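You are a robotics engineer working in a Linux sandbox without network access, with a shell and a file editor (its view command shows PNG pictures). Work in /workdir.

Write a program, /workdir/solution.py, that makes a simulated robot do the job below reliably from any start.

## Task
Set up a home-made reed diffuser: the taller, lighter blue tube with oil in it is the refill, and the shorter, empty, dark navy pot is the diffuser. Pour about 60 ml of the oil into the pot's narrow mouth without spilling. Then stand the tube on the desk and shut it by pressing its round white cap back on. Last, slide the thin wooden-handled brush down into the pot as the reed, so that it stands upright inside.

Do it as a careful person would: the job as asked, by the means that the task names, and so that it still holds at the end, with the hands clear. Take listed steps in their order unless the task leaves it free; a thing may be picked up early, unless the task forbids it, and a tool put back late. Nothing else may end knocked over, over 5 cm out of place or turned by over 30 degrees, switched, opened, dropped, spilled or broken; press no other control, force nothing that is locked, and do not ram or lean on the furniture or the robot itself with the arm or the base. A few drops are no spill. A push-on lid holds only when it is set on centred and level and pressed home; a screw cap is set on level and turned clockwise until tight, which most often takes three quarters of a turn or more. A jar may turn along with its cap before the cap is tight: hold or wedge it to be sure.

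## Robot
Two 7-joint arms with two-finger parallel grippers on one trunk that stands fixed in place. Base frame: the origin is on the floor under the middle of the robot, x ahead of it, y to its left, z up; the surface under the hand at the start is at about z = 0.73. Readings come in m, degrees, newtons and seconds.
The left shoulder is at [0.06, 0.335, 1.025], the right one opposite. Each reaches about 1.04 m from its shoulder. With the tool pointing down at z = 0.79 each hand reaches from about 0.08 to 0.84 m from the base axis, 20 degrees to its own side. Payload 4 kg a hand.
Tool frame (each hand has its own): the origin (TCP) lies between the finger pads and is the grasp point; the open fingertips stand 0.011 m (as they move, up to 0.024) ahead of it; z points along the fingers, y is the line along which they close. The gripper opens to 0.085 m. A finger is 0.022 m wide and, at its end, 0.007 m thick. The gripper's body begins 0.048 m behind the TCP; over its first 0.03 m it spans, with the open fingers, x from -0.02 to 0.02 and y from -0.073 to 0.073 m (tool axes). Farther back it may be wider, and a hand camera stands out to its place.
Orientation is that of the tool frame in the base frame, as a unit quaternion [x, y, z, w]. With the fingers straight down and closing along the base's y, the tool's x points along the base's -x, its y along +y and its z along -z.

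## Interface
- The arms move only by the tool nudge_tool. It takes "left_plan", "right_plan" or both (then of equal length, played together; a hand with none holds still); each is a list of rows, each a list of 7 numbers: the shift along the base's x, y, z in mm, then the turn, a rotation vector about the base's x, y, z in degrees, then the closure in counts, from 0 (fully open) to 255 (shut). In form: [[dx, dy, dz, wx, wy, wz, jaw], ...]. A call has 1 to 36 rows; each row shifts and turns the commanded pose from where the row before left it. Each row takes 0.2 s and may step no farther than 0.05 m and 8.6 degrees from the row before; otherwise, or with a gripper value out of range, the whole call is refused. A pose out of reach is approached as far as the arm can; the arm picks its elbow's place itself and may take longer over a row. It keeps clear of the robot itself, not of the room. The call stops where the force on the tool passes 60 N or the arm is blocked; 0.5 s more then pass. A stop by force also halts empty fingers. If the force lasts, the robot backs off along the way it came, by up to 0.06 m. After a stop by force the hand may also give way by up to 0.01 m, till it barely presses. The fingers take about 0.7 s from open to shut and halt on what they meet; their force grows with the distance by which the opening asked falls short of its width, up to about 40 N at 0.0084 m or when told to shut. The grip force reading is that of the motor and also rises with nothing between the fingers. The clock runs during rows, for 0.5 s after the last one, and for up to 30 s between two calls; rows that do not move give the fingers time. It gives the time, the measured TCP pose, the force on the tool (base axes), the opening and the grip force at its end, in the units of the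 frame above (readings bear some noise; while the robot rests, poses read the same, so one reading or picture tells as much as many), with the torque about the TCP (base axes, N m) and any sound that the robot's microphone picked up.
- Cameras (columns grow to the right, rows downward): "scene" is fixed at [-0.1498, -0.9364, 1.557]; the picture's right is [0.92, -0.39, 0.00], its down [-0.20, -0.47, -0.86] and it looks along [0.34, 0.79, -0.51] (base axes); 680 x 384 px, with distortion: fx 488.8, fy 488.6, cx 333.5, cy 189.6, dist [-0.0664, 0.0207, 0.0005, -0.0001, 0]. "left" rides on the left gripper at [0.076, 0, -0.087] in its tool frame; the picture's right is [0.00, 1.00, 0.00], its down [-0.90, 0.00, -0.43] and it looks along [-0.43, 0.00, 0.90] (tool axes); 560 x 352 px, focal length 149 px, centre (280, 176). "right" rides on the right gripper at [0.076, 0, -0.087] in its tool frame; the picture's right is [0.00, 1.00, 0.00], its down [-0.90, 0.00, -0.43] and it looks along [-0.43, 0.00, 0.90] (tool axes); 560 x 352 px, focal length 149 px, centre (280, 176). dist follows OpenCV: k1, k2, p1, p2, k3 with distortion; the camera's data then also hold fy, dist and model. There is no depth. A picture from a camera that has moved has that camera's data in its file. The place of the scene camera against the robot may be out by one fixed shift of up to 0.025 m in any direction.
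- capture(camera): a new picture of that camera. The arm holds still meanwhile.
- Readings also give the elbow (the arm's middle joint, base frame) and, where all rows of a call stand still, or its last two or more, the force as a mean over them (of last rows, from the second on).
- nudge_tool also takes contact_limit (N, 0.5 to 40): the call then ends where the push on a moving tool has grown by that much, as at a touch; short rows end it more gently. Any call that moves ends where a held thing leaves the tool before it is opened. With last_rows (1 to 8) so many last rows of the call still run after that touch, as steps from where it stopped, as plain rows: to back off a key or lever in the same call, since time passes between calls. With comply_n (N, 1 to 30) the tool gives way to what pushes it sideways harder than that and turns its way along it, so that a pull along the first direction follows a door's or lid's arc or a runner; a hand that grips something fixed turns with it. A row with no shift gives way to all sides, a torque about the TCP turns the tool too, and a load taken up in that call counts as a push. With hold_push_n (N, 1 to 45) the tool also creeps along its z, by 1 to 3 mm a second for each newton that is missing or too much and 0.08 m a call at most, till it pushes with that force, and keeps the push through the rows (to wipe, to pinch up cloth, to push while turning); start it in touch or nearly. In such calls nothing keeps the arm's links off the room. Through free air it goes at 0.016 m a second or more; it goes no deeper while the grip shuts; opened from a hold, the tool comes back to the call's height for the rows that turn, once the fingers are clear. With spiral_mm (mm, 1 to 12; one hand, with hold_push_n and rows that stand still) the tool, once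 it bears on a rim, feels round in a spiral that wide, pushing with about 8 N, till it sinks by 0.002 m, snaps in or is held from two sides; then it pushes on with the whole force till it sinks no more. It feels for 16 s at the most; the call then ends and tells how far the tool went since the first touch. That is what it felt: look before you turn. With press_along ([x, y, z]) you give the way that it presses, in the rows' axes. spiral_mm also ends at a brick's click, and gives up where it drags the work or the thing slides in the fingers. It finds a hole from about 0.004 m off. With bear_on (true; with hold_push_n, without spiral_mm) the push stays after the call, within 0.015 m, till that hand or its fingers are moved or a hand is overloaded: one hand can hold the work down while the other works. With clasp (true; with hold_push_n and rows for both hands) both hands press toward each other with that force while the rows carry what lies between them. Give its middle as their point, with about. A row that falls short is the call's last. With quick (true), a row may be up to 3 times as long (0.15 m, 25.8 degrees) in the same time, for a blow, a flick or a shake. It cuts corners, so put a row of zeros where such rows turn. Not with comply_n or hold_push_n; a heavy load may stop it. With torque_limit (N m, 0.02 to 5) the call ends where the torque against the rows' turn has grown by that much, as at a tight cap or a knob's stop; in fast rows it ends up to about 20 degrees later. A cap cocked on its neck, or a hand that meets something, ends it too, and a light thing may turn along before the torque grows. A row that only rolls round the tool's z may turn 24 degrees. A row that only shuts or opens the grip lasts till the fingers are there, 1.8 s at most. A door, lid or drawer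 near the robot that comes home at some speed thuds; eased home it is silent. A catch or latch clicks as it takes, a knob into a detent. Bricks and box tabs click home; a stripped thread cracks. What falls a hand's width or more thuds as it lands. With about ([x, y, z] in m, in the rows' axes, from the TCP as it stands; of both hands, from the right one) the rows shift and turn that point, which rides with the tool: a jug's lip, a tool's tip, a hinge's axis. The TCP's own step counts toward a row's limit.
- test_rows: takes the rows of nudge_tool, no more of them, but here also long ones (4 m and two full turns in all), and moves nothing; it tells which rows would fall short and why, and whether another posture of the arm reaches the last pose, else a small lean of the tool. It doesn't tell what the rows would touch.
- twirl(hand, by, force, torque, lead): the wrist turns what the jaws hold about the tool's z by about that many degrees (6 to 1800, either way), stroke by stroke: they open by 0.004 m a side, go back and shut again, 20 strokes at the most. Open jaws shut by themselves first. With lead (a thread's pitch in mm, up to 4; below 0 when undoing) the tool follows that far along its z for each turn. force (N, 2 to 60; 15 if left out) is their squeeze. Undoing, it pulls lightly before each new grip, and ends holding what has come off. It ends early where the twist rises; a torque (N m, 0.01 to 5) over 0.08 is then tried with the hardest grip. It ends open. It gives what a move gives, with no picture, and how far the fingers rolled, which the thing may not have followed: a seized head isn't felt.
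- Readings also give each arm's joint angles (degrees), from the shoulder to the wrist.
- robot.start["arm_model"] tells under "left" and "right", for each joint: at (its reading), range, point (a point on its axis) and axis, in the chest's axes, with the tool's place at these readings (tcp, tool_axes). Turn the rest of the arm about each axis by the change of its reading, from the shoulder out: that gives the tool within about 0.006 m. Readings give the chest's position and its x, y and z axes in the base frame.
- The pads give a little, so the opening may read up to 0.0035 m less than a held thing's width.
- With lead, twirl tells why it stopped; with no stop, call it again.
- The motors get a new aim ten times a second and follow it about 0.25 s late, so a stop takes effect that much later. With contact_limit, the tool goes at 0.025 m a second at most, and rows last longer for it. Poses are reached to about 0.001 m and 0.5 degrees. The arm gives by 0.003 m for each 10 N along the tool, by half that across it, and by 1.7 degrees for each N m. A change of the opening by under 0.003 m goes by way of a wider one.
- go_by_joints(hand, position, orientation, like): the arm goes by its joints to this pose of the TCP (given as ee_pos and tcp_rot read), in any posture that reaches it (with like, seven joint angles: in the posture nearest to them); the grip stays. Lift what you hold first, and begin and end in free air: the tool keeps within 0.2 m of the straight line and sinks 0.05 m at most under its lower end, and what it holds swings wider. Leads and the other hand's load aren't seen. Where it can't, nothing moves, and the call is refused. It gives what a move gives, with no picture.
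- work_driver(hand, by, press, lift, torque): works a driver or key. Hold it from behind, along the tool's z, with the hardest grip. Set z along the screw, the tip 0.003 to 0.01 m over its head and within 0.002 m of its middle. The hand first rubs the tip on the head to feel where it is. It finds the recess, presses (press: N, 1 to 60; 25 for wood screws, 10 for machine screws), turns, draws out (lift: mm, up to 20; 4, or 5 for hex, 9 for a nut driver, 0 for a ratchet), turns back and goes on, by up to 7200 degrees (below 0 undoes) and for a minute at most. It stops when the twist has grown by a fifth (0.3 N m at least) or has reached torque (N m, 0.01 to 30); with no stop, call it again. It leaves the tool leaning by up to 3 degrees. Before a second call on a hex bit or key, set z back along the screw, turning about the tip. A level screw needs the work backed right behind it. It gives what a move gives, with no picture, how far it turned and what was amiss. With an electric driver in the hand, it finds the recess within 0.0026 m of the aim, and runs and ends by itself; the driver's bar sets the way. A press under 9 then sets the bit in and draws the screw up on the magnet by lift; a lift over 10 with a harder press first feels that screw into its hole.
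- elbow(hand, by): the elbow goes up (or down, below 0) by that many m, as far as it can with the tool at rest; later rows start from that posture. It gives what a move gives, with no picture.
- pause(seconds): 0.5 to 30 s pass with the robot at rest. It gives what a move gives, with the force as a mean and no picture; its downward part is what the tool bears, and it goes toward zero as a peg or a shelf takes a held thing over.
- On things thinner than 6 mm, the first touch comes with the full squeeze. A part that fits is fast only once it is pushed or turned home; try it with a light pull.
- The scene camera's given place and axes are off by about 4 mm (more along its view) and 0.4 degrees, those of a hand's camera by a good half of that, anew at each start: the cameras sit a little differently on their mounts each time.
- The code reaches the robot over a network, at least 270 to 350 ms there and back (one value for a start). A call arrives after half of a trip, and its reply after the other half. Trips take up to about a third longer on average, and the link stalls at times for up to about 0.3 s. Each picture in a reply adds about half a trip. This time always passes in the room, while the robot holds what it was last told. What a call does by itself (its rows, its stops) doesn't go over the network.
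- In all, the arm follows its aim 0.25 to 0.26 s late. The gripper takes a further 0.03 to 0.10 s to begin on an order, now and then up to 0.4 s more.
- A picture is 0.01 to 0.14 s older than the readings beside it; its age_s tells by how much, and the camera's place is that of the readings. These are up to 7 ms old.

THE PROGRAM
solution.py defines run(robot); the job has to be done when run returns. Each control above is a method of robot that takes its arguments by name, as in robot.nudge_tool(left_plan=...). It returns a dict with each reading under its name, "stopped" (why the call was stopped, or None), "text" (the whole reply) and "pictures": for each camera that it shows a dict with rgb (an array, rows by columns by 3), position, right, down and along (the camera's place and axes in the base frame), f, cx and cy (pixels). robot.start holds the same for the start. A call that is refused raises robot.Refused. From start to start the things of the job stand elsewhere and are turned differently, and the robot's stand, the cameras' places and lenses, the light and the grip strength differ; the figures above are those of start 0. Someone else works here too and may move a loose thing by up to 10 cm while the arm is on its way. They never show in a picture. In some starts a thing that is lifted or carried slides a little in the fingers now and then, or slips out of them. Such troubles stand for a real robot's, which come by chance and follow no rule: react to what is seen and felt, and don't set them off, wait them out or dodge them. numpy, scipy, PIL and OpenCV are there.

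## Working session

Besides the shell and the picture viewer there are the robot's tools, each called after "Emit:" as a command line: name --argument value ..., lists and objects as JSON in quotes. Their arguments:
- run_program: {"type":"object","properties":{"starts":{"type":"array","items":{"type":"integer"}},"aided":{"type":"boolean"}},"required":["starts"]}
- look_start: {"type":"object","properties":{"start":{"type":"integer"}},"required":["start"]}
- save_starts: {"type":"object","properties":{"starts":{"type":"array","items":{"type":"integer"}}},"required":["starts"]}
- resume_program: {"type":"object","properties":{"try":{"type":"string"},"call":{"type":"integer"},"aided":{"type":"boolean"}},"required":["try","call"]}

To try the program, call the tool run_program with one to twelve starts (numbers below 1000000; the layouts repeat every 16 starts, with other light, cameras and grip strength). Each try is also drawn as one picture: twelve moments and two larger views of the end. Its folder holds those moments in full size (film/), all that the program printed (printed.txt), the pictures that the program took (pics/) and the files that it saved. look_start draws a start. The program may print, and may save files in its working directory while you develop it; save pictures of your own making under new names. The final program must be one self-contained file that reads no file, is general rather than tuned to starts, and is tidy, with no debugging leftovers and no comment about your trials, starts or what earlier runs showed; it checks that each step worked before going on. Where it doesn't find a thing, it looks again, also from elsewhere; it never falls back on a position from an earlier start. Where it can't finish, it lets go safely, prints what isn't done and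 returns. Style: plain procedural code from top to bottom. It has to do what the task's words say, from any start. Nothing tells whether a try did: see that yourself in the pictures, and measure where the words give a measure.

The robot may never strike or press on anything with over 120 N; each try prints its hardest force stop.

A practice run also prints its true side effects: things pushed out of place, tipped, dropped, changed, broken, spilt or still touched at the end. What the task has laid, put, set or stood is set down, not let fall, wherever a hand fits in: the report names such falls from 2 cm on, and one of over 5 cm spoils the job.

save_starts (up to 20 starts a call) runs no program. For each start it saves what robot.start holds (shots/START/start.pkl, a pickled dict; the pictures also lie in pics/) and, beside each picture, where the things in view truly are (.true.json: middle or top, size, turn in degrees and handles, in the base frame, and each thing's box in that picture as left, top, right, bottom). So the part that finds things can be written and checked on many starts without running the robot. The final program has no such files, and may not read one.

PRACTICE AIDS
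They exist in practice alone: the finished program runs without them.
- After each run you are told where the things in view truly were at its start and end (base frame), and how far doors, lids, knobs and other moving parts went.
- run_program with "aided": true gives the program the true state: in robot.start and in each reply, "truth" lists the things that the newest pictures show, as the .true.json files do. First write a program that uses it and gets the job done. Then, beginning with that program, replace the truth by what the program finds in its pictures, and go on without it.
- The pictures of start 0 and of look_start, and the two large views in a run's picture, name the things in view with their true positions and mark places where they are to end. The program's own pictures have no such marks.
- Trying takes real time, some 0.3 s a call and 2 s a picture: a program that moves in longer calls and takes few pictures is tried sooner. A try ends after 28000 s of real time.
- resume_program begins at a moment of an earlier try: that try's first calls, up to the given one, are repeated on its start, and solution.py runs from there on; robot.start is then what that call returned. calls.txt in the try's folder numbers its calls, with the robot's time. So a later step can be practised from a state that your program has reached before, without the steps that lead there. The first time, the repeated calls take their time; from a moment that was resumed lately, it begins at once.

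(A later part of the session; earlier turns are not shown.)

```bash
cd /workdir && cat dev/p1.py
```

```text
"""Sets up a reed diffuser: pours 60 ml from the tube into the pot, caps the tube, stands the brush in the pot.

Everything is found with the two hand cameras. A pose of a hand is (x, y, z, heading, pitch): the fingers
close along a level line, the camera is on top or leads along the heading, and the tool points down by pitch.
"""
from types import SimpleNamespace

import cv2
import numpy as np
from scipy.ndimage import binary_dilation, binary_opening, distance_transform_edt, label, map_coordinates
from scipy.optimize import least_squares
from scipy.spatial.transform import Rotation

# The desk and the sizes of the things, in metres.
DESK = 0.73
RADIUS = {"tube": 0.0239, "pot": 0.0254, "cap": 0.0275}
HEIGHT = {"tube": 0.135, "pot": 0.110, "cap": 0.022}
BORE = {"tube": 0.021, "pot": 0.0225}
FLOOR = 0.006
BRUSH_HALF = 0.098
BRUSH_AXIS = 0.005
CAP_SEAT = 0.0075  # how far the cap sinks over the tube's rim

# The least contrast of their edges in a picture, the desk being 1.
CONTRAST = {"tube": 0.08, "pot": 0.06, "cap": 0.04, "oil": 0.04}

# The robot.
SIDE = {"left": 1, "right": -1}
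OPEN = 0.085
MAST = (-0.05, 0, 0.05, 2)  # x, y, radius, height
TRUNK = [MAST, (0.06, 0.335, 0.06, 2), (0.06, -0.335, 0.06, 2)]

# How the job is done. Heights count from the desk, angles are in degrees.
DOSE = 60  # ml
CLING = 3.5  # ml that stay in the tube above the level of its lip
ATTEMPTS = 8  # at each step
VIEWPOINTS = [(0.36, 0.17, 0), (0.54, 0.3, 0), (0.33, 0.42, 30), (0.52, 0.16, 30)]  # x, y, heading of the left hand
HIGH = 0.37  # where the arms swing freely
TURNING = 0.32  # where the brush is turned upright
CLEAR = 0.195  # where the fingers pass over all things
CARRY = 0.047  # the tube's foot while it is carried
TUBE_GRIP = 0.062  # below its rim
TUBE_PITCH = 30
BRUSH_GRIP = 0.04  # from its middle toward the bristles
REED_LEAN = 4.5  # just enough to rest against the pot's rim

# For each thing that is taken: the opening of the fingers before, the widths that they may read on it,
# how far it may slide and turn in them, and how high it is lifted to be brought back.
OPENING = {"tube": OPEN, "cap": 0.075, "brush": 0.039}
WIDTHS = {"tube": (0.042, 0.052), "cap": (0.05, 0.06), "brush": (0.006, 0.022)}
PLAY = {"tube": (0.02, 15), "cap": (0.011, 8), "brush": (0.012, 8)}
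LIFT = {"tube": CARRY, "cap": CLEAR - 0.025, "brush": CLEAR - 0.025}

# The grid of the map of clutter.
CORNER = np.array([0.15, -0.6, DESK])
CELL = 0.01

UP = np.array([0.0, 0.0, 1.0])


class Trouble(Exception):
    """A step did not work out and has to be begun again."""


# ---------------------------------------------------------------- geometry

def level(heading):
    """The level unit vector(s) along a heading in degrees."""
    angle = np.radians(heading)
    return np.stack([np.cos(angle), np.sin(angle), np.zeros_like(angle)], -1)


def above(place, height):
    """The point(s) so high over a place on the desk."""
    xy = np.asarray(place, float)[..., :2]
    return np.concatenate([xy, np.full_like(xy[..., :1], DESK + height)], -1)


def unit(vector):
    return vector / np.maximum(np.linalg.norm(vector, axis=-1, keepdims=True), 1e-12)


def grid(*axes):
    """All combinations of the given values, one to a row."""
    return np.stack(np.meshgrid(*axes, indexing="ij"), -1).reshape(-1, len(axes))


def span(half, step):
    return np.arange(-half, half + step / 2, step)


def spokes(count):
    """Level unit vectors all round."""
    return level(np.arange(count) * 360 / count)


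def tool_axes(poses):
    """The tool's axes, as columns, at each pose."""
    ahead, pitch = level(poses[..., 3]), np.radians(poses[..., 4:])
    x, z = ahead * np.sin(pitch) + UP * np.cos(pitch), ahead * np.cos(pitch) - UP * np.sin(pitch)
    return np.stack([x, np.cross(z, x), z], -1)


def pose_for(point, heading, pitch, offset=(0, 0, 0)):
    """The pose at which what lies at offset from the TCP (tool axes) comes to the point."""
    pose = np.r_[point, heading, pitch]
    return shifted(pose, -tool_axes(pose) @ offset)


def shifted(pose, shift):
    return np.r_[pose[:3] + shift, pose[3:]]


def at_height(pose, height):
    return np.r_[above(pose, height), pose[3:]]


def along_path(path, marks, stations):
    """The poses at the stations on a path whose own poses lie at the marks."""
    return np.stack([np.interp(stations, marks, column) for column in np.transpose(path)], -1)


# ---------------------------------------------------------------- pictures

def bare_desk(grey, white):
    """Where a picture shows the desk itself: white, smooth and part of a wide area."""
    slope = np.hypot(*np.gradient(np.log(cv2.GaussianBlur(grey, (0, 0), 0.8) + 0.02)))
    smooth = binary_opening(white & (slope < 0.03), iterations=2)
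    areas = label(smooth)[0]
    wide = smooth & (np.bincount(areas.ravel())[areas] > 1500)
    return binary_dilation(wide, iterations=3, mask=white & (grey > 0.7))


def prepare(raw, tool):
    """A picture in colours relative to the white desk, with the camera's pose and the tool's axes."""
    rgb = raw["rgb"].astype(np.float32)
    upper = rgb[:len(rgb) * 4 // 7].reshape(-1, 3)
    light = upper.sum(1)
    low, high = np.percentile(light, [75, 90])
    rgb = cv2.GaussianBlur(rgb / np.median(upper[(light >= low) & (light <= high)], 0), (0, 0), 0.6)
    red, green, blue = np.moveaxis(rgb, 2, 0)
    warmth = (red - blue) / (red + blue + 0.1)
    grey = rgb.mean(2)
    neutral = (warmth > np.where(grey > 0.85, -0.06, -0.02)) & (warmth < 0.075)
    white = (grey > 0.5) & neutral & (np.abs(2 * green - red - blue) < 0.1)
    return SimpleNamespace(
        rgb=rgb, grey=grey, warmth=warmth, white=white * 1.0, bare=bare_desk(grey, white) * 1.0,
        blue=np.clip(-warmth / 0.08 - 0.4, 0, 1) * (grey < 0.8),
        dark=np.clip((0.78 - grey) / 0.2, 0, 1) * np.clip(1.5 - warmth / 0.03, 0, 1),
        wood=np.clip(warmth / 0.07 - 0.6, 0, 1),
        ink=cv2.morphologyEx(grey, cv2.MORPH_BLACKHAT, np.ones((5, 5))),
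        eye=np.array(raw["position"]), axes=np.array([raw["right"], raw["down"], raw["along"]]),
        f=raw["f"], centre=np.array([raw["cx"], raw["cy"]]) - 0.5, tool=tool)


def project(pic, points):
    seen = (points - pic.eye) @ pic.axes.T
    return seen[..., :2] / np.maximum(seen[..., 2:], 1e-4) * pic.f + pic.centre


def pixels(layer, uv):
    return map_coordinates(layer, [uv[..., 1], uv[..., 0]], order=1)


def contrasts(pic, uv, other):
    """How much the colours differ between the pixels."""
    return np.linalg.norm([pixels(pic.rgb[..., c], uv) - pixels(pic.rgb[..., c], other) for c in range(3)], axis=0)


def sample(pic, layer, points):
    """What a layer of the picture shows at points of the room; 0 outside the picture."""
    return pixels(layer, project(pic, points))


# ---------------------------------------------------------------- measuring by outlines

def arc(radius, half=176):
    """Points and tangents of a level circle, within half degrees of straight ahead."""
    rays = level(np.linspace(-half, half, 44))
    return np.array([radius * rays, np.cross(UP, rays)])


def outline_of(name):
    """Points and tangents of the edges of the cap's top or of a vessel's rim."""
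    if name == "cap":
        return arc(RADIUS[name])
    half = 120 if name == "pot" else 176
    return np.concatenate([arc(RADIUS[name], half), arc(BORE[name], half)], 1)


def edges_near(pic, uv, normals, reach):
    """The strongest edge within reach (pixels) along each normal, and its contrast."""
    steps = span(reach, 0.125)
    line, half = uv[:, None] + normals[:, None] * steps[:, None], 0.75 * normals[:, None]
    contrast = contrasts(pic, line + half, line - half)
    peaks, middle = np.zeros_like(contrast), contrast[:, 1:-1]
    peaks[:, 1:-1] = middle * ((middle >= contrast[:, :-2]) & (middle >= contrast[:, 2:]))
    near = np.abs(steps - steps[peaks.argmax(1), None]) <= 1
    top = np.maximum(contrast - 0.85 * peaks.max(1, keepdims=True), 0) * near + 1e-9
    return uv + normals * (top @ steps / top.sum(1))[:, None], peaks.max(1)


def fit_outline(pic, outline, origin, axes, leeway, contrast):
    """Fits an outline that is expected at origin, in the given axes, to the edges in the picture.

    It may shift along the three axes and tip about the second (degrees) by about leeway. Returns
    these four values and the share of the outline that then lies on edges of the given contrast.
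    """
    def drawn(values, points=outline[0]):
        turn = Rotation.from_rotvec(values[..., 3:] * [0, 1, 0], degrees=True).as_matrix()
        return project(pic, origin + (values[..., None, :3] + points @ np.swapaxes(turn, -1, -2)) @ axes.T)

    def misses(values, edges, normals):
        return ((drawn(values) - edges) * normals).sum(1)

    def refined(values):
        for reach in (3, 2, 1.5):
            uv = drawn(values)
            normals = unit(drawn(values, outline[0] + 1e-4 * outline[1]) - uv)[:, ::-1] * [1, -1]
            edges, strengths = edges_near(pic, uv, normals, reach)
            weights = np.minimum(strengths / contrast, 1)
            values = least_squares(lambda v: np.r_[misses(v, edges, normals) * weights, 0.5 * v / leeway],
                                   values, x_scale=leeway, loss="cauchy", f_scale=reach / 4).x
        return values, np.mean(weights / (1 + (misses(values, edges, normals) / 0.8) ** 4))

    leeway = np.maximum(leeway, 1e-6)
    slopes = np.linalg.norm(np.gradient(pic.rgb, axis=(0, 1)), axis=(0, 3))
    edginess = cv2.GaussianBlur(np.tanh(slopes / 0.06), (0, 0), 1.0)
    steps = np.array([0.0015, 0.0015, 0.002, 4])
    counts = np.minimum(np.round(leeway / steps), 30).astype(int)
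    trials = grid(*(np.arange(-n, n + 1) * half / max(n, 1) for n, half in zip(counts, leeway)))
    marks = np.concatenate([pixels(edginess, drawn(part)).mean(1) for part in np.array_split(trials, 8)])
    leads = [np.zeros(4)]
    while len(leads) < 7 and marks.max() > 0:
        leads.append(trials[marks.argmax()])
        marks[np.all(np.abs(trials - leads[-1]) < 1.5 * steps, 1)] = 0
    return max(map(refined, leads), key=lambda fit: fit[1])


def level_axes(pic):
    """Ahead, left and up, as the hand that took the picture is headed."""
    ahead = unit(np.cross(UP, pic.tool[:, 1]))
    return np.column_stack([ahead, np.cross(UP, ahead), UP])


def measure_top(pic, name, guess):
    """The middle of the rim or top of a thing that stands on the desk, near the guess."""
    axes = level_axes(pic)
    values, support = fit_outline(pic, outline_of(name), guess, axes, (0.011, 0.011, 0.006, 0), CONTRAST[name])
    top = guess + axes @ values[:3]
    outer = fit_outline(pic, arc(RADIUS[name], 100), top, axes, (0, 0, 0, 0), CONTRAST[name])[1]
    if (support < 0.6 and outer < 0.85) or np.any(np.abs(values[:3]) > [0.014, 0.014, 0.009]):
        raise Trouble(f"the {name} is not where it was")
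    return top


def measure_oil(pic, name, rim, axes):
    """How many ml an upright vessel holds, by where the oil meets its far wall; None if that is not clear."""
    middle = (HEIGHT[name] - FLOOR) / 2
    values, support = fit_outline(pic, arc(BORE[name], 70), rim - (middle + 0.005) * axes[:, 2], axes,
                                  (0, 0, middle - 0.005, 0), CONTRAST["oil"])
    return 1e6 * np.pi * BORE[name] ** 2 * (middle - 0.005 + values[2]) if support > 0.6 else None


def fit_held_tube(pic, rim, axes):
    """Like fit_outline, for the rim of a tube that may have slid far down between the fingers."""
    fits = []
    for drop in (0, 0.034):
        values, support = fit_outline(pic, outline_of("tube"), rim - drop * axes[:, 2], axes,
                                      (0.012, 0.005, 0.018, 8), CONTRAST["tube"])
        fits.append((values - [0, 0, drop, 0], support))
    return max(fits, key=lambda fit: fit[1])


def fit_held_cap(pic, top, axes):
    """Like fit_outline, for a cap that may have tipped: its top, and its lower edge where the camera sees that."""
    outline = outline_of("cap")
    if (pic.eye - top) @ axes[:, 0] > 2 * RADIUS["cap"]:
        points, tangents = arc(RADIUS["cap"], 60)[:, ::3]
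        outline = np.concatenate([outline, [points - HEIGHT["cap"] * UP, tangents]], 1)
    return fit_outline(pic, outline, top, axes, (0.012, 0.005, 0.009, 24), CONTRAST["cap"])


def fit_held_brush(pic, middle, axes):
    """Like fit_outline, for a brush that may have slid lengthwise: finds the grey between wood and bristles."""
    shifts = grid(span(0.02, 0.0005), span(0.003, 0.0015), [0.003])

    def warmth(first, last):
        points = shifts[:, None] + grid(np.arange(first, last), [0], [0]) / 1000
        return sample(pic, pic.warmth, middle + points @ axes.T).mean(1)

    marks = np.minimum(warmth(48, 56), warmth(74, 90)) - warmth(57, 73)
    return np.r_[shifts[marks.argmax(), 0], 0, 0, 0], marks.max() / 0.1


# ---------------------------------------------------------------- finding things on the desk

def vessel_scores(pic, name, places):
    """How much the picture looks as if the tube or the pot stood at each place."""
    radius, height = RADIUS[name], HEIGHT[name]
    foot = above(places, 0)[:, None]
    away = unit((foot - pic.eye) * [1, 1, 0]) * radius
    aside = np.cross(UP, away)
    axis = foot + np.linspace(0.1, 1, 6)[:, None] * height * UP
    top = axis[:, -1:]
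    inside = np.concatenate([axis + 0.7 * aside, axis - 0.7 * aside, top + 0.85 * radius * spokes(10),
                             foot - 0.6 * away], 1)
    outside = np.concatenate([axis[:, 1::2] + 1.5 * aside, axis[:, 1::2] - 1.5 * aside, top + 1.35 * away,
                              top + away + aside, top + away - aside, foot - 1.6 * away], 1)
    inside, outside = project(pic, inside), project(pic, outside)
    blueness = pixels(pic.blue, inside)
    red, green, blue = ((pixels(pic.rgb[..., c], inside) * blueness).sum(1) for c in range(3))
    hue = (green - red) / np.maximum(blue - red, 1e-6)
    fits = (hue > 0.2) & (hue < 0.75) if name == "tube" else np.abs(hue) < 0.2
    shape = sum(pixels(layer, inside).mean(1) - pixels(layer, outside).mean(1) for layer in (pic.blue, pic.dark))
    return shape / 2 * fits * np.minimum(blueness.mean(1) / 0.25, 1)


def cap_scores(pic, places):
    """How much each place looks like the cap: a white disc on the bare desk that is lighter than its edge."""
    top, ring = above(places, HEIGHT["cap"])[:, None], RADIUS["cap"] * spokes(20)
    inner, outer = sample(pic, pic.grey, top + 0.84 * ring), sample(pic, pic.grey, top + 1.13 * ring)
    edge = np.tanh((inner - outer) / (inner + 0.01) / 0.05).mean(1)
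    white = sample(pic, pic.white, top + 0.8 * ring).mean(1)
    around = sample(pic, pic.bare, top + 2.2 * ring).mean(1)
    return (np.maximum(edge, 0) * white * np.minimum(around / 0.45, 1)) ** 2


def shows_print(pic, top):
    """Whether the cap's upper face is the printed one."""
    middle = sample(pic, pic.ink, top + np.vstack([0.004 * spokes(5), 0.01 * spokes(10)]))
    return middle.mean() - np.median(sample(pic, pic.ink, top + 0.019 * spokes(10))) > 0.017


def brush_scores(pic, places):
    """How much each (x, y, heading of the bristles) looks like the brush: a wooden strip, a ferrule, dark bristles."""
    middle = above(places, BRUSH_AXIS)[:, None]
    along, aside = level(places[:, 2])[:, None], level(places[:, 2] + 90)[:, None]

    def mean(layer, stations, offsets):
        steps = grid(stations, offsets) / 1000
        return sample(pic, layer, middle + steps[:, :1] * along + steps[:, 1:] * aside).mean(1)

    handle = np.linspace(-92, 50, 10)
    lines = [mean(pic.wood, handle, [offset]) for offset in (-3, 0, 3)]
    wood = 0.7 * np.max(lines, 0) + 0.3 * np.mean(lines, 0) - mean(pic.wood, handle, [-13, 13])
    desk = np.minimum(mean(pic.white, handle[::2], [-22, 22]) / 0.7, 1)
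    tip = mean(pic.wood, [-95, -90], [0]) - mean(pic.wood, [-101, -106], [0])
    ferrule = mean(pic.wood, [46, 52], [-2, 2]) - mean(pic.wood, [59, 65], [-2, 2])
    bristles = mean(pic.grey, [80, 90], [-17, 17]) - mean(pic.grey, [78, 86, 94], [-5, 0, 5])
    return desk * wood * (0.6 + 0.18 * tip + 0.18 * ferrule + 0.24 * np.tanh(bristles / 0.2))


def reed_scores(pic, pot):
    """How much the picture shows a wooden handle that rises from the pot, for each way that it may lean."""
    headings, slopes, offsets = grid(np.arange(0, 360, 10), [0.1, 0.25, 0.4], [0.011, 0.019]).T[..., None]
    rays, rises = level(headings), np.linspace(0, 0.035, 8)[:, None]
    handle = above(pot, HEIGHT["pot"]) + offsets[..., None] * rays + rises * (UP + slopes[..., None] * rays)
    aside = 0.016 * unit(np.cross(UP, handle - pic.eye))
    uv, flanks = project(pic, handle), project(pic, handle + [aside, -aside])
    return (pixels(pic.wood, uv) * np.tanh(contrasts(pic, uv, flanks).min(0) / 0.12)).mean(1)


def reed_stands(pics, pot):
    """Whether three pictures agree that the brush stands in the pot."""
    return np.sort([reed_scores(pic, pot) for pic in pics], 0)[-3:].mean(0).max() > 0.58


def scores(pics, name, places):
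    """The score of each place in the two pictures that show the thing best."""
    marks = [brush_scores(pic, places) if name == "brush" else cap_scores(pic, places) if name == "cap"
             else vessel_scores(pic, name, places) for pic in pics]
    return np.sort(marks, 0)[-2:].mean(0)


def likely_places(pic, name, places):
    """Those of the places that have about the thing's colour; for the brush, each with all headings."""
    if name == "brush":
        points = above(places, BRUSH_AXIS)
        around = sample(pic, pic.white, points[:, None] + 0.024 * spokes(8)).mean(1)
        places = places[np.argsort(-sample(pic, pic.wood, points) * (around > 0.55))[:500]]
        return np.c_[np.repeat(places, 60, 0), np.tile(np.arange(0, 360, 6), len(places))]
    layer, height = (pic.white, HEIGHT[name]) if name == "cap" else (pic.blue, 0.9 * HEIGHT[name])
    share = sample(pic, layer, above(places, height)[:, None] + 0.8 * RADIUS[name] * spokes(4)).mean(1)
    return places[share >= (0.7 if name == "cap" else 0.2) * share.max()]


def search(pics, name, middle=(0.48, 0.0), half=(0.32, 0.6)):
    """The best place for a thing within a rectangle of the desk, and its score (about 1 at best)."""
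    field = grid(span(half[0], 0.004), span(half[1], 0.004)) + middle[:2]
    leads = []
    for pic in pics:
        places = likely_places(pic, name, field)
        leads.extend(places[np.argsort(-scores([pic], name, places))[:12]])
    nudges = grid(span(0.004, 0.002), span(0.004, 0.002), *([span(3, 1.5)] if name == "brush" else []))
    for size in (1, 0.5, 0.25):
        places = np.vstack([lead + size * nudges for lead in leads])
        marks = scores(pics, name, places)
        leads = places[np.argsort(-marks)[:2]]
    return leads[0], marks.max()
```

```bash
cd /workdir && cat dev/p2.py
```

```text
# ---------------------------------------------------------------- moving the hand at work

def order(job, control, **arguments):
    """Calls one of the robot's controls and keeps its readings. Tells whether the call was stopped."""
    job.now = getattr(job.robot, control)(**arguments)
    job.heard += str(job.now.get("heard", ""))
    return job.now["stopped"]


def reading(job, name):
    return np.array(job.now[f"{job.hand}_{name}"])


def tool_now(job):
    return Rotation.from_quat(reading(job, "tcp_rot")).as_matrix()


def pose_now(job):
    _, y, z = tool_now(job).T
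    ahead = np.cross(UP, y)
    return np.r_[reading(job, "ee_pos"), np.degrees([np.arctan2(ahead[1], ahead[0]), np.arctan2(-z[2], z @ ahead)])]


def look(job):
    return prepare(job.robot.capture(camera=job.hand)["pictures"][job.hand], tool_now(job))


def plan_through(job, poses):
    """The argument of nudge_tool that leads through the poses, a row for each.

    A turn within the play of the joints is left out, as it would only shake the tool.
    """
    shifts = np.diff([reading(job, "ee_pos"), *poses[:, :3]], axis=0) * 1000
    tools = Rotation.from_matrix([tool_now(job), *tool_axes(poses)])
    turns = (tools[1:] * tools[:-1].inv()).as_rotvec(degrees=True)
    turns *= np.linalg.norm(turns, axis=1).sum() > 0.6
    return {f"{job.hand}_plan": [[*row, job.jaw[job.hand]] for row in np.c_[shifts, turns].tolist()]}


def glide(job, path, speed, turning, **limits):
    """Eases through the poses at about speed (m/s) and turning (degrees/s). Tells whether it was stopped."""
    path = np.array([pose_now(job), *path])
    path[:, 3] = np.unwrap(path[:, 3], period=360)
    legs = np.diff(path, axis=0)
    seconds = np.maximum(np.linalg.norm(legs[:, :3], axis=1) / speed, np.linalg.norm(legs[:, 3:], axis=1) / turning)
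    marks = np.r_[0, np.cumsum(seconds + 1e-6)]
    calls = int(np.ceil(marks[-1] / 6.8))
    share = np.linspace(0, 1, int(np.ceil(marks[-1] / calls / 0.2)) + 2)[1:]
    for call in range(calls):
        stations = (call + share ** 2 * (3 - 2 * share)) * marks[-1] / calls
        if order(job, "nudge_tool", **plan_through(job, along_path(path, marks, stations)), **limits):
            return True
    return False


def shortfall(job, pose):
    return pose[:3] - reading(job, "ee_pos")


def move(job, *path, speed=0.12, turning=25, **limits):
    """Follows the poses, and makes sure of the last."""
    for poses in (path, path[-1:]):
        if glide(job, poses, speed, turning, **limits):
            raise Trouble(f"a move was {job.now['stopped']}")
        if np.linalg.norm(shortfall(job, path[-1])) < 0.006:
            return
    raise Trouble("the arm fell short of its aim")


def creep(job, *path):
    """Moves among the things, slowly enough to stop at a touch."""
    move(job, *path, speed=0.03, turning=12, contact_limit=1.0)


def feel(job, pose, speed, force=3):
    """Moves toward the pose until something is touched. Tells whether it was."""
    return glide(job, [pose], speed, 12, contact_limit=force)


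def set_jaw(job, opening):
    job.jaw[job.hand] = round(255 * (1 - opening / OPEN))
    order(job, "nudge_tool", **{f"{job.hand}_plan": [[0] * 6 + [job.jaw[job.hand]]] * 3})


def swing_to(job, pose, angles=(0, 20, 0, 80, 0, 80, 0)):
    """Goes by the joints to a pose high over the desk, in the posture nearest to the angles."""
    pose = np.array(pose, float)
    if order(job, "go_by_joints", hand=job.hand, position=pose[:3].tolist(), like=[float(a) for a in angles],
             orientation=Rotation.from_matrix(tool_axes(pose)).as_quat().tolist()):
        raise Trouble(f"a move was stopped ({job.now['stopped']})")


# ---------------------------------------------------------------- looking over the desk

def survey(job, *needed):
    """Finds the things with both hand cameras, from further viewpoints if need be, and maps the clutter."""
    job.views, found = [], set()
    for x, y, heading in VIEWPOINTS:
        for job.hand in sorted(SIDE, key=lambda hand: SIDE[hand] * job.now[f"{hand}_ee_pos"][1]):
            swing_to(job, (x, SIDE[job.hand] * y, DESK + HIGH, SIDE[job.hand] * heading, 90))
            job.views.append(look(job))
        if len(job.views) < 4:
            continue
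        for name in job.loose:
            place, score = search(job.views, name)
            if score > 0.55:
                job.places[name] = place
                found.add(name)
        if found.issuperset(needed):
            job.clutter = clutter_distances(job)
            return
    raise Trouble(f"the {' and the '.join(sorted(set(needed) - found))} could not be found")


def look_again(job, name):
    """Finds a thing anew from close by, as someone may have moved it. Returns the picture."""
    pic = look(job)
    place, score = search([pic], name, job.places[name], (0.04, 0.04))
    if score < 0.45 or np.linalg.norm(place[:2] - job.places[name][:2]) > 0.015:
        raise Trouble(f"the {name} is not where it was")
    job.places[name] = place
    return pic


def posts(job, names):
    """Upright cylinders (x, y, radius, height) that cover the named things."""
    cover = []
    for name in job.places.keys() & names:
        place = job.places[name]
        if name == "brush":
            cover += [(*(place + step * level(place[2]))[:2], 0.011, 0.01) for step in span(0.09, 0.015)]
        else:
            cover.append((*place, RADIUS["cap"], HEIGHT[name] + 0.015 * (name == "tube")))
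    return cover


def distances(points, cylinders):
    """How far each point is from the nearest cylinder."""
    nearest = np.full(points.shape[:-1], np.inf)
    for x, y, radius, height in cylinders:
        out, over = np.hypot(points[..., 0] - x, points[..., 1] - y) - radius, points[..., 2] - DESK - height
        nearest = np.minimum(nearest, np.where((out > 0) & (over > 0), np.hypot(out, over), np.maximum(out, over)))
    return nearest


def seen_empty(job, points):
    """Whether a picture of the survey shows the bare desk through each point; well above it, anything as pale."""
    low = points[..., 2] < DESK + 0.035
    return np.max([np.where(low, sample(pic, pic.bare, points), sample(pic, pic.white, points))
                   for pic in job.views], 0) > 0.5


def bare_share(job, spots):
    """How much of the ground round each spot is bare desk, but for the tube."""
    feet = above(spots, 0)[..., None, :] + 0.036 * spokes(16)
    return (seen_empty(job, feet) | (np.linalg.norm(feet[..., :2] - job.places["tube"], axis=-1) < 0.034)).mean(-1)


def clutter_distances(job):
    """For each cell of the space over the desk, how far it is from anything that is not a thing of the job."""
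    cells = CORNER + CELL * np.moveaxis(np.indices((70, 120, 30)), 0, -1)
    empty = seen_empty(job, cells)
    past_edge = np.cumsum(empty[..., :1], 0) > 2
    filled = np.logical_and.accumulate(~empty, 2) & past_edge
    filled &= (cells[..., 2] < DESK + 0.15) | (cells[..., 0] > 0.72)
    filled &= distances(cells[..., :1, :], posts(job, job.places)) > 0.03
    return distance_transform_edt(~filled) * CELL


# ---------------------------------------------------------------- choosing a hand and a way

def hand_balls(opening):
    """Balls (x, y, z, radius in the tool frame) that cover the fingers, the camera, the hand and the wrist."""
    half = opening / 2
    paired = [(0, half + 0.004, 0.008, 0.012), (0, half + 0.01, -0.02, 0.015), (0, half + 0.013, -0.045, 0.02),
              (0, 0.045, -0.075, 0.026), (0.081, 0.01, -0.097, 0.021), (0.06, 0.025, -0.18, 0.03)]
    middle = [(0, 0, -0.08, 0.03), (0, 0, -0.11, 0.04), (-0.04, 0, -0.1, 0.032), (0, 0, -0.15, 0.047),
              (0, 0, -0.2, 0.048), (0, 0, -0.25, 0.048), (0, 0, -0.31, 0.06)]
    return np.vstack([paired, np.multiply(paired, [1, -1, 1, 1]), middle])


def crowding(job, path, balls, handled):
    """A cost that grows as the balls, led along the path, come near anything but the handled things."""
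    poses = along_path(path, range(len(path)), np.arange(0, len(path) - 0.99, 0.1))
    centres = poses[:, None, :3] + balls[:, :3] @ np.swapaxes(tool_axes(poses), 1, 2)
    things = distances(centres, TRUNK + posts(job, job.places.keys() - handled))
    desk = np.where(balls[:, 2] < -0.07, centres[..., 2] - DESK, 1)
    clutter = map_coordinates(job.clutter, np.moveaxis((centres - CORNER) / CELL, 2, 0), order=1, mode="nearest")
    rooms = [(gap - balls[:, 3]).min() for gap in (things, desk, clutter)]
    return float(np.dot([20, 20, 5], np.exp(-np.array(rooms) / [0.006, 0.008, 0.012])))


def arm_at(job, hand, angles):
    """For each row of joint angles: the TCP, the tool's axes, and a point on each joint and its axis."""
    model = job.arms[hand]
    turn = np.tile(np.transpose(job.now["chest axes"]), (len(angles), 1, 1))
    shift, points, axes = np.array(job.now["chest position"]), [], []
    for point, axis, change in zip(model["point"], unit(np.array(model["axis"])), (angles - model["at"]).T):
        points.append(shift + turn @ point)
        axes.append(turn @ axis)
        turn = turn @ Rotation.from_rotvec(change[:, None] * axis, degrees=True).as_matrix()
        shift = points[-1] - turn @ point
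    return shift + turn @ model["tcp"], turn @ np.transpose(model["tool_axes"]), np.stack(points, 1), np.stack(axes, 1)


def step_toward(job, hand, angles, poses):
    """The joint angles after the least motion toward the poses; also the miss and the joints' places before it."""
    tcp, tool, points, axes = arm_at(job, hand, angles)
    miss = np.c_[poses[:, :3] - tcp, np.cross(tool, tool_axes(poses), axis=1).sum(2) / 2]
    levers = np.concatenate([np.cross(axes, tcp[:, None] - points), axes], 2)
    step = levers @ np.linalg.solve(np.swapaxes(levers, 1, 2) @ levers + 1e-4 * np.eye(6), miss[..., None])
    step = np.degrees(step[..., 0])
    step /= np.maximum(np.abs(step).max(1, keepdims=True) / 25, 1)
    return angles + step, np.linalg.norm(miss, axis=1), points


def strain(job, hand, paths):
    """For each path, the best posture to begin it in, and a cost for nearing joint limits, the mast and the desk."""
    seeds = [(swivel, 20, swivel, 90, roll, 60, -roll) for swivel, roll in grid([-60, 0, 60], [-90, 0, 90])]
    angles, tries = np.tile(seeds, (len(paths), 1)), np.repeat(paths, len(seeds), 0)
    for _ in range(20):
        angles = step_toward(job, hand, angles, tries[:, 0])[0]
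    first = angles = (angles + 180) % 360 - 180
    low, high = np.transpose(job.arms[hand]["range"])
    worst, travel = np.zeros((2, len(tries)))
    for leg in range(paths.shape[1] - 1):
        for share in (0.17, 0.33, 0.5, 0.67, 0.83, 1, 1, 1):
            before, poses = angles, (1 - share) * tries[:, leg] + share * tries[:, leg + 1]
            angles, miss, joints = step_toward(job, hand, angles, poses)
            margin = np.maximum(np.minimum(angles - low, high - angles).min(1), -10)
            room = distances(np.linspace(joints[:, 2:5], joints[:, 3:6], 4), [MAST]).min((0, 2))
            worst = np.maximum(worst, 10 * np.exp(-margin / 5) + 4 * np.exp(-room / 0.025)
                               + np.exp((DESK + 0.35 - joints[:, 3, 2]) / 0.07))
            travel += np.linalg.norm(angles - before, axis=1)
        worst += 100 * (miss > 0.003)
    costs = (worst + travel / 500).reshape(len(paths), -1)
    return first.reshape(len(paths), -1, 7)[np.arange(len(paths)), costs.argmin(1)], costs.min(1)


def ranked(job, ways):
    """Each way with each hand as (cost, hand, first posture, way), the best first."""
    paths = np.array([way.path for way in ways])
    paths[..., 3] = np.unwrap(paths[..., 3], period=360)
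    return sorted(((cost + way.cost, hand, angles, way) for hand in SIDE
                   for angles, cost, way in zip(*strain(job, hand, paths), ways)), key=lambda choice: choice[0])


def set_out(job, ways):
    """Parks one arm and brings the other to the beginning of the best way that it can follow. Returns that way."""
    tried = set()
    for cost, hand, angles, way in ranked(job, ways):
        kind = (hand, *(round(pose[3]) for pose in way.path))
        if cost > 60 or kind in tried or len(tried) == 14:
            continue
        tried.add(kind)
        job.hand = "left" if hand == "right" else "right"
        swing_to(job, (0.4, SIDE[job.hand] * 0.58, DESK + HIGH, 0, 90))
        job.hand = hand
        try:
            swing_to(job, way.path[0], angles)
        except (Trouble, job.robot.Refused):
            continue
        if "every row is in reach" in job.robot.test_rows(**plan_through(job, np.array(way.path)))["text"]:
            return way
    raise Trouble("neither hand has a clear way")
```

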